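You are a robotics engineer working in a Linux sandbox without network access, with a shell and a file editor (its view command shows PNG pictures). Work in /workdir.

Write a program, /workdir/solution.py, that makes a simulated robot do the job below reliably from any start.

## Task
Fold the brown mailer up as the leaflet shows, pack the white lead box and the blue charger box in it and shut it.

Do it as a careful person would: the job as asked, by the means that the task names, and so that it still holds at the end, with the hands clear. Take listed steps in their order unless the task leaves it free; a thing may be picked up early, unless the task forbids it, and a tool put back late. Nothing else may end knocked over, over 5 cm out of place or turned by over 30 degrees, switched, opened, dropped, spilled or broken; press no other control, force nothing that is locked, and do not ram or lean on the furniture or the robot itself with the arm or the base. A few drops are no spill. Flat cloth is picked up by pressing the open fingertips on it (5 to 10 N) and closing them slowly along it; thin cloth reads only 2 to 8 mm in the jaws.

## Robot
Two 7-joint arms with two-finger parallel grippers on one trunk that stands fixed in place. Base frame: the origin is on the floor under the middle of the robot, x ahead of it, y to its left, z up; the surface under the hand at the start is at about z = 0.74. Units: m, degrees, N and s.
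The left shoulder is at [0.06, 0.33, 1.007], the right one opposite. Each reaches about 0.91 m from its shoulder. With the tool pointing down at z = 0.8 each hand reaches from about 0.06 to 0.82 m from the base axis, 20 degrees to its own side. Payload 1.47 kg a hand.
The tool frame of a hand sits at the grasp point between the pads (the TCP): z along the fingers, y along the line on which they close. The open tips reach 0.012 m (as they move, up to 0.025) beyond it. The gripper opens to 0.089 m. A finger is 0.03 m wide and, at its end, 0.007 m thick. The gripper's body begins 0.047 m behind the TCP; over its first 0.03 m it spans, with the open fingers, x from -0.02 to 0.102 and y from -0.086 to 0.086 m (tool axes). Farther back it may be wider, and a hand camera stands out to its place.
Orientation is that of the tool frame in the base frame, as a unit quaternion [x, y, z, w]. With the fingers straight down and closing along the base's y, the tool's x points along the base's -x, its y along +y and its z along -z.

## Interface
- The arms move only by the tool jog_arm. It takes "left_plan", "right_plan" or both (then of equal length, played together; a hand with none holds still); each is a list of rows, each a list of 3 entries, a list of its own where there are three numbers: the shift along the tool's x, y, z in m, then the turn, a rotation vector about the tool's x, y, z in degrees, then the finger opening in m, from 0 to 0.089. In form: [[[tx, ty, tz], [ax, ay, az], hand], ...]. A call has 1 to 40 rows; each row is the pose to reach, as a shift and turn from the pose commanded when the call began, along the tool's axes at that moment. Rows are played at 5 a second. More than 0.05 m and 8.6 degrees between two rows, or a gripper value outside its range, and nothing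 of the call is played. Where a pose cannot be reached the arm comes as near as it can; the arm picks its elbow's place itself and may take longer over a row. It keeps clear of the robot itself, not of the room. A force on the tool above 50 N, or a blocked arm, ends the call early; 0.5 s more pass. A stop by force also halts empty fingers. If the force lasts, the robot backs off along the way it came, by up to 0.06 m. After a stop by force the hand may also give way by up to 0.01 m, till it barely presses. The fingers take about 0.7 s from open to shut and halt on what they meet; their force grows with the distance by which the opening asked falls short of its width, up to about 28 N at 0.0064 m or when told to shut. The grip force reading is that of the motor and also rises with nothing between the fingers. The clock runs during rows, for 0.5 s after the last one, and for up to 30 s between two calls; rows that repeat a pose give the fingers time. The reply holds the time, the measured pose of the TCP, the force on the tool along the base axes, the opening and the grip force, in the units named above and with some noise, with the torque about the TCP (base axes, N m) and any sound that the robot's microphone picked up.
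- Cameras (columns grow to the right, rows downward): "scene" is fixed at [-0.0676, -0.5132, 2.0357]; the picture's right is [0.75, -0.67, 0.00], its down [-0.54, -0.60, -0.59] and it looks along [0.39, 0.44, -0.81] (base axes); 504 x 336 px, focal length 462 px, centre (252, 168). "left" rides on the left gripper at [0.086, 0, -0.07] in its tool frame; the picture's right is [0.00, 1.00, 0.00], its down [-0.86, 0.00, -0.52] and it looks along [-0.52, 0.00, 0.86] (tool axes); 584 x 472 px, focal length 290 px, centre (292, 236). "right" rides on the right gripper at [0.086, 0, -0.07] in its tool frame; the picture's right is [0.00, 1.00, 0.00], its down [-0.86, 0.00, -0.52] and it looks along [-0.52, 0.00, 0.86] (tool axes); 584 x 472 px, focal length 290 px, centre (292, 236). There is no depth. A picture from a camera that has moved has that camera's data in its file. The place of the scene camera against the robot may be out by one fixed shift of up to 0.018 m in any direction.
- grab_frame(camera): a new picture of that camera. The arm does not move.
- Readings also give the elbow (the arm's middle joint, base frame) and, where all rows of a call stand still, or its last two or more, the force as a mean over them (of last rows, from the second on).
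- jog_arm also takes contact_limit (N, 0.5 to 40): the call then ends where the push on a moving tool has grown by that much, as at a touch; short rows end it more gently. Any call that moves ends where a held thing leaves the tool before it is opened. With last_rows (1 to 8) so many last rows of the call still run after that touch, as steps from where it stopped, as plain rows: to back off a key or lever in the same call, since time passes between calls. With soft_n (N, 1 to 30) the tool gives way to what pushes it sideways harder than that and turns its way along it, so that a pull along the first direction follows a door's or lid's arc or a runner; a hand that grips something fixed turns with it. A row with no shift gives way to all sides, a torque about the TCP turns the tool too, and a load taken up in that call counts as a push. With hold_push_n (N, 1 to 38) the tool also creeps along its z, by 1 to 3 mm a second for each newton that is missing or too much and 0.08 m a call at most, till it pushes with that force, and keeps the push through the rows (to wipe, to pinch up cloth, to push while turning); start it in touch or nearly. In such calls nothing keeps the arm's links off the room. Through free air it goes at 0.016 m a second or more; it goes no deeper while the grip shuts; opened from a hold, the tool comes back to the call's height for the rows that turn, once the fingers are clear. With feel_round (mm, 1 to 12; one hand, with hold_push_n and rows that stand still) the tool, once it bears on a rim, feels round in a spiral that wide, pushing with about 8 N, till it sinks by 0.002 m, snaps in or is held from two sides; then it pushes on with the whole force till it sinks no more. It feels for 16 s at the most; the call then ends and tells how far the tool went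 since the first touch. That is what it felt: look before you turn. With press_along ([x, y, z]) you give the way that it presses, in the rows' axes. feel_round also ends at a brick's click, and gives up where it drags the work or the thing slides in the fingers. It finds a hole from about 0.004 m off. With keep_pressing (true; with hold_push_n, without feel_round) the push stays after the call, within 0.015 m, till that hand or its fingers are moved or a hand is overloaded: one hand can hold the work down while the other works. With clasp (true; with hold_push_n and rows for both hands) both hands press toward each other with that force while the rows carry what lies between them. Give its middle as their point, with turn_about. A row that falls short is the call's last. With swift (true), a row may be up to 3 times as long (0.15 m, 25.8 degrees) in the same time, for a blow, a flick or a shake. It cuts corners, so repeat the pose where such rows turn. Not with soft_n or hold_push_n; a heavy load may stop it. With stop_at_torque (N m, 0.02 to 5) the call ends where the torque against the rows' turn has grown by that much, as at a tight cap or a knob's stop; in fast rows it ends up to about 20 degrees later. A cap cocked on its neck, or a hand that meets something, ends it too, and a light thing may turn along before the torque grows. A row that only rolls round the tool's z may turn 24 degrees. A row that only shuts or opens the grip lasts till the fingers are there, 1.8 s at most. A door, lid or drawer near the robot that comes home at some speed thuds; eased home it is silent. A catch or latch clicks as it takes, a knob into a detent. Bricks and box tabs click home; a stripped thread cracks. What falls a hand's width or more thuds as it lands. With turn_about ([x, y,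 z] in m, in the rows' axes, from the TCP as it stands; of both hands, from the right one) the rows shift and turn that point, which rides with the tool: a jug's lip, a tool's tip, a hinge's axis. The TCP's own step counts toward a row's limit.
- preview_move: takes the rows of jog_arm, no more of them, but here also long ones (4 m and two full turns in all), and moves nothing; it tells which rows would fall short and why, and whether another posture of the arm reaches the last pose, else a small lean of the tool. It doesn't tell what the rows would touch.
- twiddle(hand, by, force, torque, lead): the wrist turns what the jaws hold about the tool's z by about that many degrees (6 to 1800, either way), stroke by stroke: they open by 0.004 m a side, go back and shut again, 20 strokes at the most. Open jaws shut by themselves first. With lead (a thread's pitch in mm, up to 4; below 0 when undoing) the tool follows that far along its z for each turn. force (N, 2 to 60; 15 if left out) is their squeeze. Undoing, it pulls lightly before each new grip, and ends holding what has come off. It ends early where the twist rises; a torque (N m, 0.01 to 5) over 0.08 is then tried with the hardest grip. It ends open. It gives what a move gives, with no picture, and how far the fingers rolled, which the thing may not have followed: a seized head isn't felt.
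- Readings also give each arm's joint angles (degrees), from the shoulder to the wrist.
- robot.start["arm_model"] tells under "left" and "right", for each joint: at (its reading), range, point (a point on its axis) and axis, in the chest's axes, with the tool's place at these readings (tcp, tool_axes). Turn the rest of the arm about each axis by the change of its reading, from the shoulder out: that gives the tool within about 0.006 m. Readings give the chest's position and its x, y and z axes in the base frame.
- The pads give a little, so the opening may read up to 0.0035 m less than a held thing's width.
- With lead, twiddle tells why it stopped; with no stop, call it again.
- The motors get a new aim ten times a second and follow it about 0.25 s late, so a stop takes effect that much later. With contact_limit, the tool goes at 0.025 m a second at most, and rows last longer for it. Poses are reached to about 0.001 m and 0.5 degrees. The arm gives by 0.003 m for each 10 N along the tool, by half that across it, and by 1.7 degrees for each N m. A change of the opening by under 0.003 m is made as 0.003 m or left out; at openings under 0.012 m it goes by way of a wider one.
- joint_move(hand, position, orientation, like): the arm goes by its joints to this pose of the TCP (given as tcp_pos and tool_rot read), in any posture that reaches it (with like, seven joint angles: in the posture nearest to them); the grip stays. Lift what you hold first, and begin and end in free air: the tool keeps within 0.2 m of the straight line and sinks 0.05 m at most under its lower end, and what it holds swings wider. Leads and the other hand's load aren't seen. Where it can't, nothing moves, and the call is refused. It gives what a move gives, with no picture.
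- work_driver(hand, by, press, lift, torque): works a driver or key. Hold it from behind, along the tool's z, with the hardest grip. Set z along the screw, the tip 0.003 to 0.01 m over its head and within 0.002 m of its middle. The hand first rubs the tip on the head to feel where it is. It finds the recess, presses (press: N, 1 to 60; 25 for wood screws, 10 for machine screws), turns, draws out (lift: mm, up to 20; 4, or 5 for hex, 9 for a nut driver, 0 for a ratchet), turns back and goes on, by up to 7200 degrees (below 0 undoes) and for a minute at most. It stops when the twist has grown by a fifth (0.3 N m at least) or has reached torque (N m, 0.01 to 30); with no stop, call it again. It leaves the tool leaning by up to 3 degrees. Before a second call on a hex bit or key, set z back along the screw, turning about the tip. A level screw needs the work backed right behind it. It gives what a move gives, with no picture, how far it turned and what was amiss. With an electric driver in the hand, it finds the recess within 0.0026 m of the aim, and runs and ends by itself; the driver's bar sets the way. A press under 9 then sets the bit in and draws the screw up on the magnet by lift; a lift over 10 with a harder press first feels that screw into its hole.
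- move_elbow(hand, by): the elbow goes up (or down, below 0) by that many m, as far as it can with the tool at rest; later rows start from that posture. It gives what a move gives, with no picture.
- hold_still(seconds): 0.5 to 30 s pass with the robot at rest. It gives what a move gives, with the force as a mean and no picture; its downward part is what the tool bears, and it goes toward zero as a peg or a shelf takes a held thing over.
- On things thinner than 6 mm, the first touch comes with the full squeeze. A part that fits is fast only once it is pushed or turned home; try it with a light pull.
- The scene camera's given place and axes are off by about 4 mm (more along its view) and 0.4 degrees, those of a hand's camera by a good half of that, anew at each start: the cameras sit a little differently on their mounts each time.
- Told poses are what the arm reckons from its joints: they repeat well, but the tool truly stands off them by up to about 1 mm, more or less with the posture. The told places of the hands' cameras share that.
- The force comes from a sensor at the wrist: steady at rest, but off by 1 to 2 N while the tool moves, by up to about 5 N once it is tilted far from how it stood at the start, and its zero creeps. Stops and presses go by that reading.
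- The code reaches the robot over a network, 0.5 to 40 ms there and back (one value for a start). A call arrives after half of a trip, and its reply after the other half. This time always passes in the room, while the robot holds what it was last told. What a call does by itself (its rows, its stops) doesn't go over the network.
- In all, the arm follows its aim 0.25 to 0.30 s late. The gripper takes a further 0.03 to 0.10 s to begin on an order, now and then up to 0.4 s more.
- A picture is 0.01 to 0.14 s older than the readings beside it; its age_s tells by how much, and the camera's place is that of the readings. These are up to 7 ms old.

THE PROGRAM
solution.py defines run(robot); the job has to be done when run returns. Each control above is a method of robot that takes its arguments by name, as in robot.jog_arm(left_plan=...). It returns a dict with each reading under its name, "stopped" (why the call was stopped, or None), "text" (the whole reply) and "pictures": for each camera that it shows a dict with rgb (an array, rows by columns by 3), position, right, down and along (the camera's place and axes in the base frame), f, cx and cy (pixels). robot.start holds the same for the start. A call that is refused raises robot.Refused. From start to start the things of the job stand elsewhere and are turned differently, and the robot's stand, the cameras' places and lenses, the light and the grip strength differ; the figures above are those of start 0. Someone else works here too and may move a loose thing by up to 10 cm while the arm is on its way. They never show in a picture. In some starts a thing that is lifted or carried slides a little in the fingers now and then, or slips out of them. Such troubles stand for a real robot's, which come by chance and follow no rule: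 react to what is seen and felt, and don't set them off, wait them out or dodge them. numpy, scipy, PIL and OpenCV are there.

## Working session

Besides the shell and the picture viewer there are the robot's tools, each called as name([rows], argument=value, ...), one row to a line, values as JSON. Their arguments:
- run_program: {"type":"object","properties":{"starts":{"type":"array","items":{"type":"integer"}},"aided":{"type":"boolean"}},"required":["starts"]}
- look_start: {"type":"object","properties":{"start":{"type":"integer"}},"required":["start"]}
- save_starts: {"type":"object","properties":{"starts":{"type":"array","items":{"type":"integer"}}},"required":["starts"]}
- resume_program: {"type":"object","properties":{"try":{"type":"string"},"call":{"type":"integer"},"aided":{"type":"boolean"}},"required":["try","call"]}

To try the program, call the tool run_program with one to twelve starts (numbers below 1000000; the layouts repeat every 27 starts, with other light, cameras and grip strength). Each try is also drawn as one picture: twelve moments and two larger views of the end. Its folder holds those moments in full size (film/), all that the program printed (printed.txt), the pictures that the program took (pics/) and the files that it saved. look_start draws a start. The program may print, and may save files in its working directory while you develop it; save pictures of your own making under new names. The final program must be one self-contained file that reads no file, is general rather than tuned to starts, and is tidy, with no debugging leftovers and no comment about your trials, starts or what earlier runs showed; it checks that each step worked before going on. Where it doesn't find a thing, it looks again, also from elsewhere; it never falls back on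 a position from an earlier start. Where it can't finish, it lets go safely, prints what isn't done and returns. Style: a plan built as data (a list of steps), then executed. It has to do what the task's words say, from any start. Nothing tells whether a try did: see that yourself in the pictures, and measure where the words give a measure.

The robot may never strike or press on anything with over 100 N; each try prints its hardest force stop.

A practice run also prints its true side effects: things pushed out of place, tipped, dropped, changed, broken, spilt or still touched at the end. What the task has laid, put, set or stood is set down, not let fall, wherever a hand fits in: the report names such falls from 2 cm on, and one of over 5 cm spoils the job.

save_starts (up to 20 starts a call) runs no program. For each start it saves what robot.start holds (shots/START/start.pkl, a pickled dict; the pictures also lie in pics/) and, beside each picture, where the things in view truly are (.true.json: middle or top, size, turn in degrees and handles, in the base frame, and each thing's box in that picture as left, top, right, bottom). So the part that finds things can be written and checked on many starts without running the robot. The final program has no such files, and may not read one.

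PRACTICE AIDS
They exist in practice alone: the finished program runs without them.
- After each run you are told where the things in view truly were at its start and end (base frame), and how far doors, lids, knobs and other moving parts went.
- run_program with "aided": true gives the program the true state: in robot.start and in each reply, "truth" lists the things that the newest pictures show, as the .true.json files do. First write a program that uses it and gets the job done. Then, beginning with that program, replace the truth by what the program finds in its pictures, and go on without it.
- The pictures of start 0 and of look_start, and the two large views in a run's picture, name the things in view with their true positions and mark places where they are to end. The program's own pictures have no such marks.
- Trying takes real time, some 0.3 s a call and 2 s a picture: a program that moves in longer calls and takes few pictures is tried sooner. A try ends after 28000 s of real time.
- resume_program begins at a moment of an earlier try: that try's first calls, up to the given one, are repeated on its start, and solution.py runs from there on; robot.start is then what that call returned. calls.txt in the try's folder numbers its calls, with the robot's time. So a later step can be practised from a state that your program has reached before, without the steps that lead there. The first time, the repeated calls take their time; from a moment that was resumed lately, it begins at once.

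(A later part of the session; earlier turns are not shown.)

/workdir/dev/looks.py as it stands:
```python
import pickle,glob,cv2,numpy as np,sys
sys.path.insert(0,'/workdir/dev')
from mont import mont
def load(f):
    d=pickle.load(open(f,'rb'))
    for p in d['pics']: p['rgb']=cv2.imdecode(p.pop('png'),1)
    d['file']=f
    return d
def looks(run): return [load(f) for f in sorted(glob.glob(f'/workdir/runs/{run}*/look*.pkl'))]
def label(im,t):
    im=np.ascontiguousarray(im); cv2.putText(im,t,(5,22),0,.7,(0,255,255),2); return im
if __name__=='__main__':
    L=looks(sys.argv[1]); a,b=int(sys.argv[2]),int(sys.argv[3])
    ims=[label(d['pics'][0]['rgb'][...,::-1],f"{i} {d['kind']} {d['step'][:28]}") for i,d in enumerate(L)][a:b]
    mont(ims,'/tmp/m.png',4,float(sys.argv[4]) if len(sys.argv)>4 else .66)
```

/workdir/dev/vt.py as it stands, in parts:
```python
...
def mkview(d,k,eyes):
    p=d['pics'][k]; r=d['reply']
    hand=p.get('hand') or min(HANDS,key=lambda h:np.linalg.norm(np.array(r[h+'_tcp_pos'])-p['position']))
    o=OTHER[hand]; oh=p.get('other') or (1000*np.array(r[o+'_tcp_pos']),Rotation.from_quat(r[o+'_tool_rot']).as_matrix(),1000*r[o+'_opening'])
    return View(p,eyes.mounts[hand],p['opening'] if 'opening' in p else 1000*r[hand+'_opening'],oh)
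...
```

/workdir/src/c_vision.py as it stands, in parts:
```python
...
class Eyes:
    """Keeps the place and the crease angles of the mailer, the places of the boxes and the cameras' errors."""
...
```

```bash
cd /workdir && sed -n '/== step 4/,/== step 5/p' runs/070_start7/log.txt | grep -v 'join\|r\[ *\(39\|40\|41\).[0-9] -11[345]' | cut -c1-140 | sed 's/|lF\[[^]]*\]//' | sed -n '10,62p'
```

```text
89 t155    r[189.5 -49.8 244.7] F[ 0. -0.  0.] o0/16N j[2, 10, 115]  
   >11 follow True sh0.86 err[ 0.8 -0.2  0.4] 
94 t162    r[  40.  -114.8   32.8] F[-0. -0.  0.] o36 j[42, 10, 158]  
98 t168    r[  40.6 -105.3    3.3] F[-0. -6.  5.] o38/3N j[41, 8, 160]  
99 t170    r[  40.4 -105.1    3.1] F[ 1. -9.  8.] o39/5N j[41, 8, 159]  
100 t175    r[ 40.9 -62.7  48.1] F[-0. -1.  0.] o36 j[40, 7, 164]  
104 t179    r[  40.  -113.6   13.5] F[-0. -0.  0.] o36 j[43, 8, 159]  
107 t184    r[  40.1 -105.3    2.9] F[-1. -4.  4.] o38/2N j[42, 8, 158]  
108 t186    r[  40.1 -104.5    2.9] F[  1. -13.   9.] o39/7N j[41, 8, 156]  
109 t191    r[ 41.2 -80.3  46.3] F[-0. -0.  0.] o36 j[43, 6, 168] front=7  
110 t192    r[  38.8 -114.9   63.8] F[-0. -1. -0.] o36 j[46, 7, 154]  
112 t194    r[  40.  -113.9   33.9] F[-0. -0.  0.] o36 j[45, 7, 156]  
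116 t200    r[  39.6 -103.9    3.2] F[-1. -2.  3.] o36 j[44, 6, 159]  
117 t203    r[  39.6 -101.9    3. ] F[  1. -15.   9.] o38/7N j[43, 6, 156]  
118 t204    r[  39.8 -103.2    3.1] F[-1. -3.  1.] o36 j[44, 6, 158] STOP ['stopped in row 4 (right hand): the held thing le
119 t208    r[ 40.1 -80.3  44.8] F[-0. -7.  2.] o38/4N j[44, 5, 164] front=47 AT[423.  -1. -91.   0.]  
120 t209    r[  39.7 -111.7   64.1] F[-0. -1. -0.] o36 j[46, 6, 155] front=20  
## 4 raise the front wall @79 t209 [423.  -1. -91.] front=20
## !! Could not raise the front wall: the pad slips off the edge of the card
121 t210    r[  39.3 -111.    63.8] F[-1. -0.  0.] o50 j[46, 6, 155]  
122 t211    r[  39.6 -112.4  109.4] F[-0. -0. -0.] o50 j[47, 6, 152]  
123 t214    r[290.5   1.3 170.7] F[-1. -0. -0.] o0/16N j[32, -24, 108]  
124 t216   l[ -0.6  36.7 102.4] F[ 1. -1. -0.] o0/16N j[19, 11, -55]  
125 t218   l[291.8  -7.1 153.9] F[-0. -0.  0.] o0/16N j[6, 0, -56]  
== step 4 raise the front wall from call 125
126 t221   l[ -0.5  34.2 109.1] F[ 1. -1.  0.] o0/15N j[19, 11, -55]  
127 t222   l[-0.1 34.8 35.8] F[ 0. -1.  0.] o0/16N j[19, 13, -61]  
128 t224   l[-0.  35.1 15.9] F[ 0. -1. -0.] o0/16N j[18, 13, -62]  
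129 t226   l[ 0.2 35.1  8.7] F[ 1. -1.  1.] o0/15N j[18, 13, -63] STOP 
130 t228   l[ 0.1 35.   6.9] F[-1. -1. 31.] o0/16N j[18, 14, -64]  
131 t230   l[ 0.2 35.1  6.9] F[-0.  2. 30.] o0/15N j[18, 14, -64]  
132 t231    r[189.2 -50.6 244.7] F[-0. -0.  0.] o0/16N j[34, -15, 132]  
   >12 follow True sh0.76 err[ 1.8 -0.4 -0.3] front=0/20
135 t234    r[189.5 -50.5 245.8] F[-0. -1.  0.] o0/16N j[34, -17, 129]  
   >13 follow True sh0.92 err[ 1.2 -0.5 -0.3] front=20/20
141 t243    r[  40.  -113.9   12.5] F[-0. -0.  0.] o36 j[40, 10, 157]  
142 t244    r[  40.  -113.7    8.6] F[ 0. -0.  1.] o36 j[40, 10, 158] front=13 STOP 
144 t247    r[  40.3 -104.2    7.3] F[-0. -1.  1.] o36 j[39, 10, 156]  
145 t249    r[  40.1 -102.6    6.6] F[-1. -9.  2.] o38/4N j[39, 10, 156]  
146 t254    r[ 40.9 -76.9  50.4] F[ 0. -3. -3.] o36 j[39, 9, 162] front=57  
147 t255    r[  38.5 -113.    70.3] F[ 0. -0.  0.] o35 j[42, 10, 151] front=25  
153 t263    r[  39.7 -104.9    5.7] F[ 0. -4.  3.] o36 j[40, 9, 156]  
154 t265    r[  39.9 -103.8    4.9] F[ -1. -12.   5.] o38/6N j[40, 9, 155]  
155 t266    r[  39.9 -104.6    5.6] F[-0. -3.  3.] o36/3N j[40, 9, 156] STOP ['stopped in row 4 (right hand): the held thing
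156 t270    r[ 40.3 -76.4  46.4] F[-1. -5.  1.] o36 j[40, 8, 162] front=56  
157 t272    r[  39.3 -112.8   66.4] F[-0. -0.  0.] o35 j[43, 9, 150] front=26  
159 t273    r[  40.  -114.1   32.8] F[-0. -0.  0.] o35 j[42, 9, 154]  
160 t275    r[  40.  -114.8   13.4] F[-1. -0.  1.] o35 j[42, 8, 156] front=19  
162 t277    r[  40.  -113.8    6.4] F[-0. -2.  2.] o35 j[42, 8, 159]  
163 t279    r[  39.4 -104.6    5.9] F[-0. -4.  3.] o36 j[42, 7, 158]  
164 t281    r[  40.  -101.7    4.8] F[  0. -14.   6.] o39/8N j[41, 8, 156]  
165 t282    r[  40.2 -101.5    5.9] F[-0. -1.  2.] o37 j[41, 8, 155] AT[425.  -1. -90.   0.] STOP ['stopped in row 4 (right 
166 t287    r[ 39.6 -64.9  46.6] F[-2. -4. -1.] o36 j[40, 6, 161] front=65  
```

```bash
cd /workdir && f() { sed -n "/^$2 /,/^$3 /p" runs/$1/log.txt | cut -c1-${4:-150} | sed 's/|[lr]F\[[^]]*\]//'; }; echo S7 sideL; f 070_start7 338 349; echo S7 rollL; f 070_start7 362 378 190;  echo S7 sideR; f 070_start7 394 441 190
```

```text
S7 sideL
338 t680   l[221.5   0.6   3.5] F[0. 0. 2.] o44 j[12, 2, -3]   
339 t682   l[211.5  -0.4   3.4] F[ 2. -0.  3.] o45 j[13, 2, -2]   
340 t684   l[209.2  -0.5   3.6] F[ 9. -2.  4.] o46/5N j[14, 2, 0]   
341 t689   l[201.9  -0.3  36.9] F[ 8. -2.  2.] o46/5N j[10, 3, -13]  topL=14 innerL=14  
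342 t691   l[185.1   0.   65.1] F[ 4. -1.  2.] o45 j[9, 3, -22]  topL=27 innerL=24  
343 t694 hold   |rF[-0. -2. 25.]  
344 t696   l[214.2   0.4  30.3] F[ 0. -1. -0.] o44 j[10, 3, -11]  topL=11 innerL=9  
345 t704   l[ 32.6   0.2 108.3] F[ 1. -0.  2.] o44 j[17, 14, -6]  fearL=102 bearL=102 outerL=94 topL=29 innerL=23  
346 t709 hold   |rF[-0. -1. 25.]  
347 t712   l[140.6  -0.9 165.3] F[ 0. -1. -0.] o44 j[9, 7, -5]  fearL=86 topL=14 innerL=11  
348 t714   l[290.8   0.7 170.8] F[ 1. -0.  0.] o0/16N j[0, 6, 2]  bearL=86 outerL=52  
349 t717 join  l[289.9   0.  169.8] F[ 0. -1.  1.] o0/16N j[4, 2, 113]   
S7 rollL
362 t747 join  l[290.   -0.1 170.2] F[ 1. -0.  0.] o0/16N j[13, -7, -145]   
363 t749   l[232.   20.3 164.6] F[-0. -0. -1.] o68 j[16, -1, -154]   
364 t758   l[83.  19.8 26.7] F[ 1. -1.  3.] o32/2N j[81, -39, -164]  fearL=90 bearL=90 outerL=90 topL=85 innerL=69 fearR=89 AT[420.  -1. -92.   0.]  
365 t761   l[92.  19.6 26.1] F[-4. -1.  4.] o15/8N j[98, -56, -153]  topL=72 innerL=102  
366 t762   l[93.6 19.7 26. ] F[-2.  0. -0.] o14/4N j[99, -57, -152]  STOP 
367 t763   l[95.2 20.  25.9] F[ 1. -0.  0.] o10/20N j[100, -58, -152]  innerL=111  
368 t766   l[95.1 21.3 17.8] F[ 2.  3. 28.] o10/20N j[95, -52, -152]  innerL=108  
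369 t767   l[95.1 21.1 17.1] F[ 1.  0. 29.] o9/20N j[94, -52, -152]  topL=76 innerL=104  
370 t769 hold   |rF[-0. -2.  5.]  
371 t771   l[94.  18.5 13.1] F[-1.  2. 28.] o12 j[89, -48, -152]  topL=87 innerL=93  ['heard: click, click']
372 t774   l[93.1 18.5 12.6] F[-2.  1. 30.] o28 j[89, -48, -152]   
373 t775   l[ 93.2  16.6 101.3] F[-0.  0. -1.] o28 j[142, -102, -154]  lid=-5  
374 t778   l[289.6   1.  170.6] F[ 0. -0.  0.] o0/16N j[141, -138, -160]   
375 t784 join  l[289.    0.4 169.6] F[ 0. -0.  0.] o0/16N j[5, 1, 113]   
376 t787   l[191.6 -50.2 245.7] F[ 0. -1.  0.] o0/16N j[11, 1, 113]   
   >30 follow True sh0.98 err[ 0.5 -0.3 -0. ] outerL=90/90 topL=94/88 innerL=92/91
## 10 roll the left inner wall in @352 t788 [421.   0. -92.] front=88 back=85 lid=-5 fearL=90 bearL=90 outerL=90 topL=88 innerL=91
== step 11 raise the right side from call 378
379 t790   r[ 97.8   1.2 112.5] F[-0. -1.  0.] o60 j[17, 16, 126] back=87 lid=-2 fearR=86 AT[425.  -3. -89.   0.]  
380 t793   r[289.3   0.1 169.6] F[-1. -0.  0.] o0/16N j[6, 1, 99]  
381 t795   l[289.3  -0.9 169.2] F[ 1. -1.  0.] o0/17N j[4, 2, 113]  
382 t801 join  l[289.6  -0.1 170.4] F[ 0. -1.  0.] o0/17N j[15, -8, -144]  
383 t804   l[ 95.4 -24.7 109.6] F[-0. -1.  0.] o34 j[26, 12, -129]  
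384 t808   l[ 92.7 -25.   45.1] F[-0. -1.  0.] o34 j[21, 14, -112]  
385 t810   l[ 92.8 -25.   44.8] F[ 0. -1.  0.] o10/20N j[21, 14, -112] AT[420.  -3. -92.   0.]  
386 t812   r[191.2 -49.2 245.3] F[-0. -0.  0.] o0/17N j[9, 4, 118]  
   >31 follow True sh0.95 err[ 1.4 -0.4 -0.3] 
389 t816   r[289.3  -1.  169.7] F[-0. -0.  0.] o0/16N j[0, 6, 116]  
390 t819 join  r[289.7  -0.  170.2] F[-0. -0.  0.] o0/16N j[7, -1, 9]  
391 t820   r[221.6  -0.4 109.6] F[-0. -0.  0.] o44 j[12, 1, 8]  
392 t821 join  r[221.2  -0.3  63. ] F[-0. -0.  0.] o44 j[3, 11, 5]  
393 t822   r[221.1   0.5  34. ] F[-0. -0.  0.] o44 j[4, 11, 4]  
394 t824   r[221.3   0.   13.1] F[-0. -0.  0.] o44 j[4, 11, 3]  
395 t826   r[221.2  -0.1   3.6] F[-0. -0.  1.] o44 j[4, 11, 3] STOP 
396 t826   r[221.3   0.1   3.8] F[-0. -1.  4.] o44 j[4, 11, 2]  
397 t828   r[211.5  -0.1   3.8] F[ 2. -0.  3.] o45 j[5, 12, 5]  
398 t830    r[206.1   0.3   3.7] F[8. 1. 4.] o47/5N j[6, 12, 7] AT[420.   0. -92.   0.]  
399 t834    r[197.2  -0.2  37.1] F[ 7. -0.  2.] o46/4N j[3, 12, -8] topR=13 innerR=14 AT[420.   2. -92.   0.]  
400 t836    r[185.4  -0.   65.2] F[3. 0. 2.] o45 j[3, 10, -19] outerR=4 topR=27 innerR=17 AT[420.   0. -92.   0.]  
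401 t840 hold   |rF[3. 0. 2.]  
402 t842   r[214.4   0.2  30.3] F[-0. -0.  0.] o44 j[2, 11, -7] outerR=0 topR=11 innerR=4 AT[420.  -3. -92.   0.]  
403 t849   r[ 33.    0.3 108.2] F[ 1. -0.  2.] o44 j[10, 22, -2] bearR=90 outerR=90 topR=41 innerR=17  
404 t855 hold   
405 t858   r[142.4  -0.7 166.6] F[-0.  0.  0.] o44 j[3, 14, -2] topR=21 innerR=6  
406 t859   r[289.6   0.8 169.8] F[-0. -0.  0.] o0/15N j[-8, 13, 4]  
407 t862 join  r[289.9   0.2 169.9] F[-1. -0.  0.] o0/16N j[4, 2, 118]  
408 t864   r[190.  -50.5 245.8] F[-0. -0. -0.] o0/16N j[13, 1, 120]  
   >32 follow True sh1.00 err[ 2.2  0.9 -0.3] outerR=49/90 topR=23/21 innerR=6/6
## 11 raise the right side @378 t865 [420.  -3. -92.] back=88 lid=-1 bearR=90 outerR=90 topR=21 innerR=6
== step 12 roll the right inner wall in from call 410
411 t868   r[290.2   0.9 170. ] F[-1.  0.  0.] o0/16N j[4, 2, 118]  
412 t873 join  r[289.7  -0.1 170. ] F[-0. -0.  0.] o0/16N j[15, -8, -138]  
413 t875   r[231.7  19.7 165.1] F[-0. -0.  0.] o68 j[16, 1, -147]  
414 t884    r[83.  21.7 25.7] F[2. 0. 2.] o33/2N j[4, 23, -67] fearR=90 topR=99 innerR=53 AT[420.  -1. -92.   0.]  
415 t887    r[91.  20.7 25.6] F[-5.  1.  3.] o25/16N j[5, 26, -76] innerR=64 AT[420.  -5. -92.   0.]  
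416 t888   r[91.  20.6 25.7] F[0. 0. 1.] o24/17N j[5, 25, -76] topR=92 innerR=71 STOP 
417 t889   r[91.4 20.7 25.7] F[ 1. -0.  3.] o23/17N j[5, 25, -76]  
418 t892   r[91.1 21.8 22.5] F[-1.  2. 30.] o24/18N j[6, 24, -69]  
419 t893 hold   innerR=74  
420 t895   r[91.2 21.7 20.7] F[-1.  2. 30.] o24/17N j[6, 24, -68] topR=89  
421 t896   r[91.2 21.7 20.5] F[-1.  2. 29.] o24/18N j[6, 24, -68]  
422 t899    r[93.  18.6 17.4] F[-7.  7. 28.] o23/16N j[6, 24, -65] topR=86 innerR=81 AT[418.  -6. -93.   0.]  
423 t900    r[93.  17.8 16.5] F[-0.  0. 30.] o23/17N j[6, 24, -67]  
424 t902 hold   |rF[-0. -0. 29.]  
425 t904    r[93.2 17.1 15.2] F[ 1.  2. 30.] o23/16N j[6, 24, -70]  
426 t905    r[92.9 17.1 14.8] F[ 2.  1. 33.] o23/16N j[6, 24, -70]  
427 t908    r[94.4 15.  14.5] F[-7. 10. 29.] o22/20N j[6, 24, -71] innerR=84  
428 t909    r[94.3 14.7 14.4] F[ 2. -1. 30.] o22/19N j[6, 24, -72] topR=83  
429 t911 hold   |rF[ 1. -0. 29.]  
430 t913    r[94.4 14.6 14.3] F[ 1.  0. 30.] o22/18N j[6, 24, -72]  
431 t915   r[92.7 14.9 14.8] F[-1.  0. 30.] o28 j[6, 24, -74] topR=77 innerR=94  
432 t917   r[ 95.5   9.3 105. ] F[-0. -1. -0.] o28 j[9, 26, -112]  
433 t919   r[ 69.7 -50.2 250.5] F[-1. -0.  0.] o0/16N j[26, 21, -128] fearR=86  
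   >33 follow True sh0.92 err[ 2.6 -0.2 -0.5] outerR=53/89 topR=48/77 innerR=66/94
## 12 roll the right inner wall in @410 t920 [419.  -5. -92.] topR=77 innerR=94
## !! Could not roll the right inner wall in: the outer right crease stands at 53 degrees, the top right crease stands at 48 degrees
436 t923   r[ 66.6 -48.7 250.6] F[-1. -0.  0.] o14 j[26, 20, -128]  
437 t924   r[ 66.6 -48.7 250.6] F[-0. -0.  0.] o14 j[26, 20, -128]  
438 t926   r[290.3  -0.3 169.6] F[0. 0. 0.] o0/17N j[11, -5, -140]  
439 t927   l[ 95.3 -26.   45.3] F[-0. -0. -0.] o34 j[21, 14, -112] AT[420.  -5. -92.   0.]  
440 t928   l[ 95.9 -26.5 110.2] F[-0. -0. -0.] o34 j[25, 14, -129] topR=56  
441 t930   l[289.6  -0.3 170.5] F[ 1. -1.  0.] o0/16N j[16, -8, -143] bearR=85 outerR=51 innerR=54  
== step 12 roll the right inner wall in from call 441
442 t932   l[ 93.  -24.7 109. ] F[-0. -1. -0.] o34 j[26, 13, -128]  
443 t935   l[ 94.5 -24.9  45.5] F[-0. -0. -0.] o34 j[22, 14, -112]  
444 t937   l[ 94.4 -24.8  45.1] F[ 0. -0. -0.] o10/20N j[22, 14, -112]  
445 t939   r[ 68.9 -50.6 250.7] F[-0.  0.  0.] o0/16N j[27, 19, -128]  
   >34 follow True sh0.92 err[ 2.5 -0.4 -0.4] innerR=66/54
448 t942   r[ 70.9 -49.9 249.1] F[-0. -1.  0.] o0/16N j[27, 19, -129]  
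   >35 follow True sh0.94 err[ 2.9 -0.  -0.5] outerR=53/51 topR=48/56 innerR=66/54
451 t946   r[233.   19.9 166.4] F[-0. -1.  0.] o68 j[16, 0, -147]  
452 t954    r[81.8 25.3 33.7] F[ 0.  5. 14.] o51/8N j[3, 24, -72] fearR=96 bearR=95 topR=69 innerR=48  
453 t957   r[92.3 22.5 30.1] F[-2.  2. 10.] o50/4N j[5, 25, -78] fearR=85 bearR=85 topR=65 innerR=54 AT[418.  -7. -93.   0.]  
454 t958   r[92.3 22.4 30.6] F[ 0. -2.  4.] o49/3N j[5, 25, -78] outerR=48 STOP 
455 t964   r[92.3 22.8 30.7] F[ 0. -0.  5.] o49/3N j[5, 25, -78]  
456 t965   r[91.3 23.9 30.6] F[-0. -2.  4.] o47/6N j[5, 25, -78] STOP ['stopped in row 3 (right hand): the held thing left the tool; the commanded pose is now the measured one']
457 t966   r[89.8 25.  31.3] F[ 3. -3.  7.] o44/7N j[5, 25, -77] AT[419.  -5. -93.   0.] STOP ['stopped in row 4 (right hand): the held thing left the tool; the commanded pose is now the mea
458 t968   r[89.9 24.9 31.1] F[-4.  5. 31.] o44/7N j[5, 25, -77]  
459 t969   r[89.9 24.7 31. ] F[ 0. -0. 31.] o44/7N j[5, 25, -77]  
460 t971 hold    
461 t978   r[90.8 25.  30.9] F[ 2. -0. 30.] o44/7N j[5, 25, -77]  
462 t979   r[90.7 24.6 31.3] F[ 1. -3.  6.] o43/6N j[5, 25, -78] STOP ['stopped in row 1 (right hand): the held thing left the tool; the commanded pose is now the measured one']
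463 t980   r[90.3 25.  31.6] F[ 1. -3.  7.] o43/7N j[5, 25, -77]  
464 t982   r[88.8 26.1 32.1] F[ 4. -4.  9.] o41/6N j[5, 25, -77] outerR=45 STOP ['stopped in row 4 (right hand): the held thing left the tool; the commanded pose is now the measured one']
465 t983   r[88.6 26.3 32.4] F[ 2. -2.  6.] o40/6N j[5, 25, -77] STOP ['stopped in row 4 (right hand): the held thing left the tool; the commanded pose is now the measured one']
466 t984   r[88.8 26.9 32.5] F[-3.  4. 30.] o40/6N j[6, 24, -75]  
467 t986   r[88.8 26.8 32.4] F[ 1.  0. 30.] o40/7N j[6, 24, -75]  
468 t987 hold    
469 t994   r[89.1 26.5 32.3] F[ 2. -0. 30.] o40/6N j[6, 24, -74]  
470 t1000   r[89.4 26.5 32.1] F[ 2. -0. 30.] o40/7N j[6, 24, -74]  
471 t1003   r[90.6 26.3 32.1] F[-5. 10. 30.] o40/7N j[6, 24, -73]  
472 t1004   r[90.5 26.  32. ] F[-0.  1. 30.] o40/6N j[6, 24, -74]  
473 t1006 hold    
474 t1012   r[91.7 25.8 31.6] F[ 2. -0. 30.] o40/7N j[6, 24, -74] outerR=42  
475 t1020   r[91.4 25.9 32.3] F[ 1.  0. 29.] o38/5N j[6, 24, -75]  
476 t1022   r[ 92.6  22.8 106.9] F[-0. -1.  0.] o30 j[8, 26, -112] topR=57 STOP ['stopped in row 7 (right hand): the held thing left the tool; the commanded pose is now the measured one']
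477 t1022   r[ 89.6  27.7 133.1] F[-1. -0.  0.] o28 j[11, 24, -118]  
478 t1024   r[ 69.9 -51.1 249.7] F[-0. -1.  0.] o0/16N j[26, 20, -129]  
   >36 follow True sh0.94 err[ 2.4  0.2 -0.1] outerR=42/41 topR=49/57 innerR=64/54
## 12 roll the right inner wall in @441 t1025 [419.  -5. -93.] outerR=41
## !! Could not roll the right inner wall in: the outer right crease stands at 42 degrees, the top right crease stands at 49 degrees
481 t1028   r[ 71.8 -49.1 250. ] F[-0. -1.  0.] o14 j[26, 20, -129]  
482 t1029   r[ 71.8 -49.1 250. ] F[-0. -0.  0.] o14 j[26, 20, -129]  
483 t1031   r[291.1  -0.6 169.8] F[-0.  0.  0.] o0/16N j[12, -6, -139]  
484 t1032   l[ 94.3 -25.   45.7] F[ 0. -0.  0.] o34 j[21, 14, -112]  
485 t1033   l[ 94.8 -25.8 110.1] F[-0. -0.  0.] o34 j[26, 13, -129]  
486 t1036   l[290.4   0.3 171. ] F[ 1. -1.  0.] o0/16N j[16, -9, -144]  
== step 12 roll the right inner wall in from call 486
487 t1038   l[ 92.9 -25.3 110.1] F[-0. -1.  0.] o34 j[27, 12, -129]  
488 t1041   l[ 94.8 -24.1  44.5] F[-0. -1. -0.] o34 j[22, 13, -113]  
489 t1042   l[ 94.8 -24.1  44. ] F[-0. -1. -0.] o10/20N j[22, 13, -113]  
490 t1046   r[ 70.4 -50.6 249.2] F[-0. -0.  0.] o0/16N j[26, 21, -128]  
   >37 follow True sh0.94 err[ 2.3  0.1 -0.2] innerR=64/54
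493 t1049   r[ 69.4 -49.9 250.3] F[ 0. -0.  0.] o0/16N j[25, 21, -128]  
   >38 follow True sh0.93 err[ 2.4  0.1 -0.2] outerR=43/41 topR=49/57 innerR=63/54
496 t1053   r[232.5  20.  165.9] F[-0. -1.  0.] o68 j[15, 2, -147]  
497 t1062    r[85.9 27.6 33. ] F[ 8.  3. 18.] o44/7N j[-1, 29, -71] fearR=103 bearR=103 outerR=45 topR=84 innerR=36  
498 t1064    r[91.6 26.3 30.9] F[-2.  4. 14.] o44/7N j[0, 31, -77] fearR=92 bearR=92 topR=66 innerR=54 AT[417.  -5. -94.   0.]  
499 t1065   r[91.1 26.  31.2] F[ 1. -2.  5.] o42/6N j[0, 31, -78] bearR=89 STOP 
500 t1071   r[91.  27.  31.4] F[ 0. -3.  6.] o41/6N j[0, 31, -78] fearR=88  
501 t1072    r[88.9 27.7 32.4] F[ 1. -3.  7.] o38/6N j[0, 31, -78] STOP ['stopped in row 4 (right hand): the held thing left the tool; the commanded pose is now the measured 
502 t1074   r[88.5 28.  33.4] F[-0. -2.  4.] o36/6N j[0, 30, -77] innerR=58 STOP ['stopped in row 4 (right hand): the held thing left the tool; the commanded pose is now the measured one']
503 t1075   r[89.  28.2 33.3] F[-4.  4. 28.] o36/7N j[1, 30, -76] bearR=85  
504 t1076   r[88.9 28.  33.2] F[ 1. -2. 32.] o36/6N j[1, 30, -77] fearR=85 topR=63  
505 t1078 hold    
506 t1085   r[89.6 27.7 32.7] F[ 0.  0. 29.] o36/6N j[1, 30, -77]  
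507 t1091   r[89.5 27.7 32.5] F[ 2. -1. 32.] o36/7N j[1, 30, -77] fearR=90 bearR=90  
508 t1094   r[91.1 27.5 32.7] F[-5. 10. 30.] o36/7N j[1, 30, -76] fearR=85 bearR=85 outerR=41 innerR=61  
509 t1095   r[91.1 27.2 32.6] F[ 0.  0. 29.] o36/6N j[1, 30, -76]  
510 t1096 hold    
511 t1103   r[91.9 27.  32.4] F[ 2. -0. 32.] o36/7N j[1, 30, -76]  
512 t1109   r[92.  27.  32.2] F[ 2. -2. 32.] o36/6N j[1, 30, -76] fearR=89 bearR=89  
513 t1112    r[93.9 26.1 31.9] F[-5. 10. 31.] o36/6N j[1, 29, -75] fearR=85 bearR=85  
514 t1113    r[93.9 25.7 31.7] F[ 2. -1. 31.] o36/7N j[1, 30, -76]  
515 t1114 hold    
516 t1121   r[94.9 25.9 31.6] F[ 2.  1. 30.] o36/6N j[1, 30, -76] outerR=38  
517 t1124   r[93.  25.6 33.1] F[ 1. -2.  5.] o35 j[1, 30, -77] STOP ['stopped in row 1 (right hand): the held thing left the tool; the commanded pose is now the measured one']
518 t1125   r[93.1 27.  32.4] F[-1. -1.  6.] o35 j[1, 29, -75]  
519 t1127   r[ 93.1  27.7 132.5] F[-0. -1. -0.] o29 j[6, 28, -118] innerR=54  
520 t1128   r[ 69.2 -49.9 250.3] F[-1. -0.  0.] o0/16N j[22, 23, -129]  
   >39 follow True sh0.93 err[2.3 0.7 0.2] outerR=42/37 topR=48/62 innerR=64/54
## 12 roll the right inner wall in @486 t1130 [417.  -5. -94.] outerR=37 topR=62
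## !! Could not roll the right inner wall in: the outer right crease stands at 42 degrees, the top right crease stands at 48 degrees
523 t1132   r[ 70.5 -46.4 249.1] F[-0. -0.  0.] o14 j[22, 23, -129]  
524 t1133   r[ 70.5 -46.4 249.1] F[-0. -0.  0.] o14 j[22, 23, -129]  
525 t1135   r[290.   -0.7 170.2] F[-0. -0.  0.] o0/17N j[8, -2, -140]  
526 t1136   l[ 95.  -24.   44.6] F[-0. -1. -0.] o34 j[22, 13, -113]  
527 t1137   l[ 95.7 -24.6 110.4] F[-0. -1. -0.] o34 j[26, 12, -130] topR=57  
528 t1139   l[289.9   0.7 170.3] F[ 0. -0.  0.] o0/17N j[17, -10, -144]  
## !! Not done: roll the right inner wall in; pack the white lead box; make room behind it; pack the blue charger box; turn in the right wing; turn in the left wing; crease the tuck; shut th
S7 sideR
394 t824   r[221.3   0.   13.1] F[-0. -0.  0.] o44 j[4, 11, 3]  
395 t826   r[221.2  -0.1   3.6] F[-0. -0.  1.] o44 j[4, 11, 3] STOP 
396 t826   r[221.3   0.1   3.8] F[-0. -1.  4.] o44 j[4, 11, 2]  
397 t828   r[211.5  -0.1   3.8] F[ 2. -0.  3.] o45 j[5, 12, 5]  
398 t830    r[206.1   0.3   3.7] F[8. 1. 4.] o47/5N j[6, 12, 7] AT[420.   0. -92.   0.]  
399 t834    r[197.2  -0.2  37.1] F[ 7. -0.  2.] o46/4N j[3, 12, -8] topR=13 innerR=14 AT[420.   2. -92.   0.]  
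400 t836    r[185.4  -0.   65.2] F[3. 0. 2.] o45 j[3, 10, -19] outerR=4 topR=27 innerR=17 AT[420.   0. -92.   0.]  
401 t840 hold   |rF[3. 0. 2.]  
402 t842   r[214.4   0.2  30.3] F[-0. -0.  0.] o44 j[2, 11, -7] outerR=0 topR=11 innerR=4 AT[420.  -3. -92.   0.]  
403 t849   r[ 33.    0.3 108.2] F[ 1. -0.  2.] o44 j[10, 22, -2] bearR=90 outerR=90 topR=41 innerR=17  
404 t855 hold   
405 t858   r[142.4  -0.7 166.6] F[-0.  0.  0.] o44 j[3, 14, -2] topR=21 innerR=6  
406 t859   r[289.6   0.8 169.8] F[-0. -0.  0.] o0/15N j[-8, 13, 4]  
407 t862 join  r[289.9   0.2 169.9] F[-1. -0.  0.] o0/16N j[4, 2, 118]  
408 t864   r[190.  -50.5 245.8] F[-0. -0. -0.] o0/16N j[13, 1, 120]  
   >32 follow True sh1.00 err[ 2.2  0.9 -0.3] outerR=49/90 topR=23/21 innerR=6/6
## 11 raise the right side @378 t865 [420.  -3. -92.] back=88 lid=-1 bearR=90 outerR=90 topR=21 innerR=6
== step 12 roll the right inner wall in from call 410
411 t868   r[290.2   0.9 170. ] F[-1.  0.  0.] o0/16N j[4, 2, 118]  
412 t873 join  r[289.7  -0.1 170. ] F[-0. -0.  0.] o0/16N j[15, -8, -138]  
413 t875   r[231.7  19.7 165.1] F[-0. -0.  0.] o68 j[16, 1, -147]  
414 t884    r[83.  21.7 25.7] F[2. 0. 2.] o33/2N j[4, 23, -67] fearR=90 topR=99 innerR=53 AT[420.  -1. -92.   0.]  
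415 t887    r[91.  20.7 25.6] F[-5.  1.  3.] o25/16N j[5, 26, -76] innerR=64 AT[420.  -5. -92.   0.]  
416 t888   r[91.  20.6 25.7] F[0. 0. 1.] o24/17N j[5, 25, -76] topR=92 innerR=71 STOP 
417 t889   r[91.4 20.7 25.7] F[ 1. -0.  3.] o23/17N j[5, 25, -76]  
418 t892   r[91.1 21.8 22.5] F[-1.  2. 30.] o24/18N j[6, 24, -69]  
419 t893 hold   innerR=74  
420 t895   r[91.2 21.7 20.7] F[-1.  2. 30.] o24/17N j[6, 24, -68] topR=89  
421 t896   r[91.2 21.7 20.5] F[-1.  2. 29.] o24/18N j[6, 24, -68]  
422 t899    r[93.  18.6 17.4] F[-7.  7. 28.] o23/16N j[6, 24, -65] topR=86 innerR=81 AT[418.  -6. -93.   0.]  
423 t900    r[93.  17.8 16.5] F[-0.  0. 30.] o23/17N j[6, 24, -67]  
424 t902 hold   |rF[-0. -0. 29.]  
425 t904    r[93.2 17.1 15.2] F[ 1.  2. 30.] o23/16N j[6, 24, -70]  
426 t905    r[92.9 17.1 14.8] F[ 2.  1. 33.] o23/16N j[6, 24, -70]  
427 t908    r[94.4 15.  14.5] F[-7. 10. 29.] o22/20N j[6, 24, -71] innerR=84  
428 t909    r[94.3 14.7 14.4] F[ 2. -1. 30.] o22/19N j[6, 24, -72] topR=83  
429 t911 hold   |rF[ 1. -0. 29.]  
430 t913    r[94.4 14.6 14.3] F[ 1.  0. 30.] o22/18N j[6, 24, -72]  
431 t915   r[92.7 14.9 14.8] F[-1.  0. 30.] o28 j[6, 24, -74] topR=77 innerR=94  
432 t917   r[ 95.5   9.3 105. ] F[-0. -1. -0.] o28 j[9, 26, -112]  
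433 t919   r[ 69.7 -50.2 250.5] F[-1. -0.  0.] o0/16N j[26, 21, -128] fearR=86  
   >33 follow True sh0.92 err[ 2.6 -0.2 -0.5] outerR=53/89 topR=48/77 innerR=66/94
## 12 roll the right inner wall in @410 t920 [419.  -5. -92.] topR=77 innerR=94
## !! Could not roll the right inner wall in: the outer right crease stands at 53 degrees, the top right crease stands at 48 degrees
436 t923   r[ 66.6 -48.7 250.6] F[-1. -0.  0.] o14 j[26, 20, -128]  
437 t924   r[ 66.6 -48.7 250.6] F[-0. -0.  0.] o14 j[26, 20, -128]  
438 t926   r[290.3  -0.3 169.6] F[0. 0. 0.] o0/17N j[11, -5, -140]  
439 t927   l[ 95.3 -26.   45.3] F[-0. -0. -0.] o34 j[21, 14, -112] AT[420.  -5. -92.   0.]  
440 t928   l[ 95.9 -26.5 110.2] F[-0. -0. -0.] o34 j[25, 14, -129] topR=56  
441 t930   l[289.6  -0.3 170.5] F[ 1. -1.  0.] o0/16N j[16, -8, -143] bearR=85 outerR=51 innerR=54  
```

```bash
cd /workdir && f() { sed -n "/^$2 /,/^$3 /p" runs/$1/log.txt | cut -c1-${4:-150} | sed 's/|[lr]F\[[^]]*\]//'; }; echo S2 rollR; f 070_start2 324 420 180 | grep -v '^$'
```

```text
S2 rollR
324 t721    r[83.7 21.6 25.7] F[3. 2. 2.] o32 j[-71, 111, -124] fearR=90 topR=100 innerR=53 AT[380.   2. -90.   0.]  
325 t724    r[91.6 20.8 25. ] F[-4.  0.  3.] o25/24N j[-63, 105, -122] innerR=64 AT[380.  -2. -90.   0.]  
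326 t725   r[91.9 20.7 25.6] F[2. 0. 1.] o23/25N j[-63, 105, -122] topR=91 innerR=73 STOP 
327 t727    r[92.1 21.2 25.6] F[4. 0. 3.] o21/25N j[-63, 105, -122] topR=85 innerR=82  
328 t729    r[92.6 21.6 24.9] F[ 5.  4. 31.] o19/20N j[-63, 105, -121] topR=81 innerR=88  
329 t730    r[92.8 21.6 24.7] F[-0.  2. 26.] o19/20N j[-64, 106, -122]  
330 t732 hold   |rF[ 1.  1. 28.]  
331 t734    r[92.9 21.6 23.2] F[ 0.  1. 28.] o19/17N j[-65, 106, -122]  
332 t735    r[96.8 21.  19.6] F[ 4.  2. 24.] o10/27N j[-65, 107, -121] topR=74 innerR=107 AT[380.   0. -90.   0.]  
333 t738    r[97.1 20.6 18.8] F[-1. 12. 31.] o10/28N j[-65, 108, -121] topR=79 innerR=101  
334 t739    r[97.3 20.7 18.5] F[ 1. -2. 28.] o10/27N j[-66, 108, -121]  ['heard: click, click']
335 t740 hold   |rF[ 1. -1. 30.]  
336 t743   r[97.4 16.7 12.2] F[-1. -3. 30.] o14 j[-72, 113, -121] front=89 topR=93 innerR=86 AT[380.  -2. -90.   0.]  
337 t745   r[97.  16.1 11.8] F[-2. -6. 32.] o28 j[-73, 113, -121]  
338 t747   r[ 97.   13.4 103.4] F[ 0. -0. -0.] o28 j[-8, 52, -134]  
339 t749   r[290.6   0.3 170.9] F[ 0. -0. -0.] o0/23N j[-8, 14, -150]  
340 t751 join  r[290.4   0.3 169.4] F[ 0. -0.  0.] o0/23N j[14, -7, -140]  
341 t753   r[ 68.3 -49.4 249.2] F[ 0.  0. -0.] o0/22N j[31, 20, -127]  
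   >28 follow True sh0.92 err[ 1.5 -0.7 -0.2] outerR=96/90 topR=94/94 innerR=92/86
## 12 roll the right inner wall in @320 t754 [380.  -2. -90.] fearR=90 topR=94 innerR=86
== step 13 pack the white lead box from call 343
344 t758   r[290.   -0.  170.4] F[-0. -0. -0.] o0/22N j[16, -8, -140]  
345 t759   l[ 95.9 -25.9  44.3] F[-0. -0. -1.] o34 j[17, 23, -107]  
346 t760   l[ 95.4 -26.  110.8] F[-0. -1. -1.] o34 j[27, 17, -125]  
347 t762   l[291.   -0.3 170.1] F[-0. -0. -0.] o0/22N j[17, -9, -139]  
348 t764   l[ 68.8 -49.7 249.3] F[-0. -0. -1.] o0/23N j[32, 19, -127]  
   >29 follow True sh0.85 err[ 0.6  0.7 -0.5] 
351 t768   l[290.9   0.4 170.9] F[-0. -0. -0.] o0/23N j[17, -9, -139]  
352 t772 join  l[290.7   0.  170. ] F[-0. -0. -0.] o0/22N j[7, 0, 7]  
353 t773   l[346.6  46.9  90.2] F[-0. -0. -0.] o70 j[3, -5, -1]  
354 t774   l[346.2  47.7  89. ] F[-0. -0. -0.] o70 j[3, -5, -1]  
355 t775   l[347.2  48.1  89.2] F[-0. -0. -1.] o70 j[3, -5, -2]  
   >30 find_box True white sc105 [431.  344.8   0. ] err[ 1.  -0.2  0. ]
358 t778   l[346.4  47.   43.8] F[-0. -0. -0.] o70 j[3, -5, -2]  
359 t778   l[347.4  47.1  43.7] F[-0. -0. -0.] o70 j[3, -5, -2]  
   >31 find_box True white sc88 [431.7 344.8   0. ] err[ 1.7 -0.2  0. ]
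362 t781   l[346.   48.1  32.9] F[-1. -0. -1.] o70 j[3, -5, -2]  
363 t783   l[346.4  48.6   9.4] F[ 0. -0. -1.] o70 j[3, -5, -3]  
364 t784   l[346.4  48.2   9.8] F[-0. -1. -1.] o43/10N j[3, -5, -2] whit[ 429.  345. -180.   12.    0.]  
365 t785   l[346.5  48.   24.6] F[ 0. -0. -1.] o43/10N j[3, -5, -2] whit[ 429.  345. -180.   27.    0.]  
366 t792   l[  1.  -18.7  97.8] F[-0. -0. -0.] o43/11N j[25, 23, 138] whit[362.  -2. -91. 100.   1.]  
367 t795   l[  0.3 -18.3  36.7] F[-0. -0. -1.] o43/10N j[26, 21, 143] whit[362.  -3. -90.  39.   0.]  
368 t797   l[ -0.2 -18.3  24.5] F[-0. -0. -1.] o43/10N j[27, 20, 144] whit[362.  -3. -90.  27.   0.]  
369 t798   l[  0.1 -18.5  23.9] F[-0. -1. -0.] o49 j[27, 20, 144] whit[362.  -3. -90.  12.   0.]  
370 t800   l[ -0.5 -18.4  54. ] F[-0. -0. -1.] o49 j[26, 22, 142]  
371 t801   l[ -0.2 -18.7 124.1] F[ 0. -0. -0.] o49 j[25, 22, 138]  
372 t803   l[289.8   1.2 171.8] F[-1. -0. -0.] o0/22N j[11, -3, 98]  
373 t807   r[  0.9 -23.  169.9] F[ 0. -0.  0.] o0/23N j[36, 12, -132]  
   >32 follow True sh0.97 err[ 0.9  0.1 -0.3] 
   >33 find_box True white sc52 [361.5  -2.7  89. ] err[-0.5  0.3 -1. ]
## 13 pack the white lead box @343 t808 [380.  -2. -90.] 
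== step 14 make room behind it from call 375
376 t810   r[  0.4 -25.4 169.8] F[ 0. -0.  0.] o0/22N j[36, 12, -132]  
   >34 follow True sh0.98 err[ 0.9  0.1 -0.3] 
   >35 find_box True white sc52 [361.5  -2.7  89. ] err[-0.5  0.3 -1. ]
379 t814   r[-2.  32.  52.9] F[ 0. -0. -0.] o0/23N j[34, 12, -88]  
380 t817   r[ 0.1 33.2 13.2] F[ 0. -0.  0.] o0/22N j[36, 9, -78]  
381 t819   r[-0.6 15.6 13.5] F[ 0.  0. -0.] o0/22N j[37, 9, -76] whit[355.  -3. -90.  12.   0.]  
382 t820   r[ -0.2  18.7 103.1] F[ 0. -0. -0.] o0/22N j[34, 15, -98]  
383 t822   r[ -0.5 -24.1 170.4] F[ 0. -0.  0.] o0/22N j[35, 13, -132]  
   >36 follow True sh0.97 err[ 1.1 -0.3 -0.3] 
   >37 find_box True white sc46 [355.   -2.8  90. ] err[-0.   0.2  0. ]
## 14 make room behind it @375 t823 [380.  -2. -90.] 
== step 15 pack the blue charger box from call 385
386 t827   r[290.1  -1.1 169. ] F[ 0. -0.  0.] o0/22N j[15, -8, -139]  
387 t829   r[ 69.3 -50.4 249.3] F[1. 0. 0.] o0/22N j[31, 20, -128]  
   >38 follow True sh0.91 err[ 1.3 -0.6 -0.3] 
390 t833   r[290.9   0.  170.7] F[ 0. -0. -0.] o0/23N j[15, -8, -139]  
391 t836 join  r[290.5   0.2 170.5] F[ 0. -0.  0.] o0/23N j[6, 0, -27]  
392 t838   r[429.9  35.8  89.2] F[-0. -1. -0.] o89 j[-2, -7, -34]  
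393 t839   r[429.   35.7  89.7] F[-0. -0.  0.] o89 j[-2, -7, -34]  
394 t839   r[430.2  35.5  88.3] F[-0. -0.  0.] o89 j[-3, -7, -33]  
   >39 find_box True blue  sc36 [ 408.2 -438.5  125. ] err[0.2 0.5 1. ]
397 t842   r[430.7  36.2  43.7] F[-0. -0.  0.] o89 j[-3, -7, -34]  
398 t842   r[431.6  35.3  43.9] F[-0. -1.  0.] o89 j[-3, -7, -33]  
   >40 find_box True blue  sc15 [ 413.7 -417.    33. ] err[ 5.7 22.  89. ]
401 t846   r[289.6   0.4 170.8] F[ 1. -0. -0.] o0/21N j[6, 1, -28]  
402 t848 join  r[290.1   0.1 170.5] F[ 0. -0. -0.] o0/21N j[10, -3, -115]  
403 t850   r[408.2  30.4  43.7] F[ 0. -0. -0.] o89 j[-11, -1, -93]  
404 t851   r[406.6  29.3  43.5] F[ 0. -0. -0.] o89 j[-12, -1, -92]  
   >41 find_box True blue  sc18 [ 408.2 -436.6  119. ] err[ 0.2  2.4 -5. ]
407 t855   r[290.4   1.4 169.3] F[ 0. -0. -0.] o0/20N j[7, 0, -116]  
408 t857 join  r[290.8   0.5 169.5] F[ 0. -0. -0.] o0/21N j[6, 0, -23]  
409 t859   r[429.7  35.9  43.8] F[-0. -1. -0.] o89 j[-2, -8, -30]  
410 t861   r[429.3  37.2  44.6] F[-0. -1. -0.] o89 j[-2, -8, -30]  
   >42 find_box True blue  sc14 [ 409.6 -419.3   15. ] err[ 1.6 19.7 71. ]
413 t865   r[408.1  27.8  32.6] F[ 0. -0. -0.] o89 j[-3, -6, -74]  
414 t867   r[409.6  29.    9. ] F[ 0. -0. -0.] o89 j[-4, -7, -68]  
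415 t868   r[409.4  28.9   8.8] F[ 0. -0. -0.] o77 j[-4, -7, -69] blue[ 411. -439.  -58.   11.    0.]  
416 t869   r[408.5  28.3  23.7] F[-0. -1. -0.] o77 j[-3, -6, -73]  
## 15 pack the blue charger box @385 t869 [380.  -2. -90.] 
## !! Could not pack the blue charger box: the blue charger box is not in the fingers
417 t870   l[290.6   1.  170.6] F[-0. -0. -0.] o14 j[11, -3, 98]  
418 t871   l[290.6   1.  170.7] F[-0. -0. -0.] o14 j[11, -3, 98]  
419 t872   r[409.5  28.6  24.2] F[ 0. -0. -0.] o88 j[-4, -6, -73]  
420 t874   r[409.6  28.2 109.2] F[-0. -1. -0.] o88 j[0, -6, -88]  
```

```bash
cd /workdir && for r in 060_start0 065_start0 070_start2 070_start7; do echo $r; grep -h '^## \(9\|11\) ' runs/$r/log.txt | sed 's/.*\] //' | cut -c1-100; awk '/== step (10|12)/{n=0;f=1} /^##/{f=0} f&&/ (o3[0-9]|o2[0-9]|o1[0-9]|o9)/&&/(top|inner)/{if(n++<3)print}' runs/$r/log.txt | sed 's/|[lr]F\[[^]]*\]//; s/j\[[^]]*\]//; s/[fb]ear.=[0-9]* //g' | cut -c1-120 | head -6; done; python3 - <<'E'
import sys; sys.path.insert(0,'dev')
from vt import *
L=[load(f'runs/070_start2/look0{k}.pkl') for k in (39,40,41,31)]
ims=[]
for d in L:
    e=Eyes(); e.__dict__.update(d['eyes']); v=mkview(d,0,e); im=np.clip(v.rgb,0,255).astype('u1')[...,::-1].copy(); im[v.hidden]//=2; ims.append(im)
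cv2.imwrite('/tmp/m.png',cv2.resize(np.hstack(ims),None,fx=.6,fy=.6))
E
```

```text
060_start0
bearL=84
outerL=51 topL=18 innerL=6
347 t695   l[94.3  0.1 22.7] F[-0.  0. -0.] o11  topL=69 innerL=109  
349 t700   l[94.2  0.2 22.8] F[-0.  1.  0.] o24  back=82 topL=63 innerL=100 AT[420.   3. -92.   0.]  
350 t700   l[95.1 -0.4 88.1] F[-1.  1. -1.] o24  topL=59 outerR=6 topR=3 innerR=3 AT[420.  13. -92.  13.]  
065_start0
back=88 lid=4 outerR=90 topR=22 innerR=4
323 t641   l[83.1 22.7 26.5] F[2. 3. 2.] o32   outerL=90 topL=73 innerL=81  
324 t644   l[93.2 21.1 23.6] F[-3.  1. -0.] o14   topL=70 innerL=105  
325 t645   l[94.4 20.7 22.6] F[-0.  1. -0.] o12   innerL=108 STOP 
367 t738    r[82.9 20.9 26.2] F[2. 1. 2.] o31  outerR=90 topR=99 innerR=54  
368 t741    r[90.1 19.7 25.6] F[-6.  0.  3.] o24  topR=96 innerR=66 AT[421.  -4. -92.   0.]  
369 t742   r[90.7 19.6 25.5] F[1. 0. 2.] o23  topR=91 innerR=73 STOP 
070_start2
outerL=51 topL=18 innerL=5
back=88 lid=-1 bearR=90 outerR=90 topR=22 innerR=4
274 t602   l[83.  20.  25.5] F[ 1.  0. -1.] o32/2N   outerL=88 topL=72 innerL=82 AT[380.  -1. -90.   0.] STOP ['stopped 
275 t604   l[94.3 20.7 23.9] F[-3.  0. -0.] o13/4N   innerL=106 AT[381.   1. -90.   0.]  
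277 t607   l[96.3 20.4 22.3] F[ 1. -0. -1.] o9/20N   innerL=111  
324 t721    r[83.7 21.6 25.7] F[3. 2. 2.] o32  topR=100 innerR=53 AT[380.   2. -90.   0.]  
325 t724    r[91.6 20.8 25. ] F[-4.  0.  3.] o25/24N  innerR=64 AT[380.  -2. -90.   0.]  
326 t725   r[91.9 20.7 25.6] F[2. 0. 1.] o23/25N  topR=91 innerR=73 STOP 
070_start7
outerL=52 topL=14 innerL=11
back=88 lid=-1 bearR=90 outerR=90 topR=21 innerR=6
364 t758   l[83.  19.8 26.7] F[ 1. -1.  3.] o32/2N   outerL=90 topL=85 innerL=69 AT[420.  -1. -92.   0.]  
365 t761   l[92.  19.6 26.1] F[-4. -1.  4.] o15/8N   topL=72 innerL=102  
367 t763   l[95.2 20.  25.9] F[ 1. -0.  0.] o10/20N   innerL=111  
414 t884    r[83.  21.7 25.7] F[2. 0. 2.] o33/2N  topR=99 innerR=53 AT[420.  -1. -92.   0.]  
415 t887    r[91.  20.7 25.6] F[-5.  1.  3.] o25/16N  innerR=64 AT[420.  -5. -92.   0.]  
416 t888   r[91.  20.6 25.7] F[0. 0. 1.] o24/17N  topR=92 innerR=71 STOP 
```

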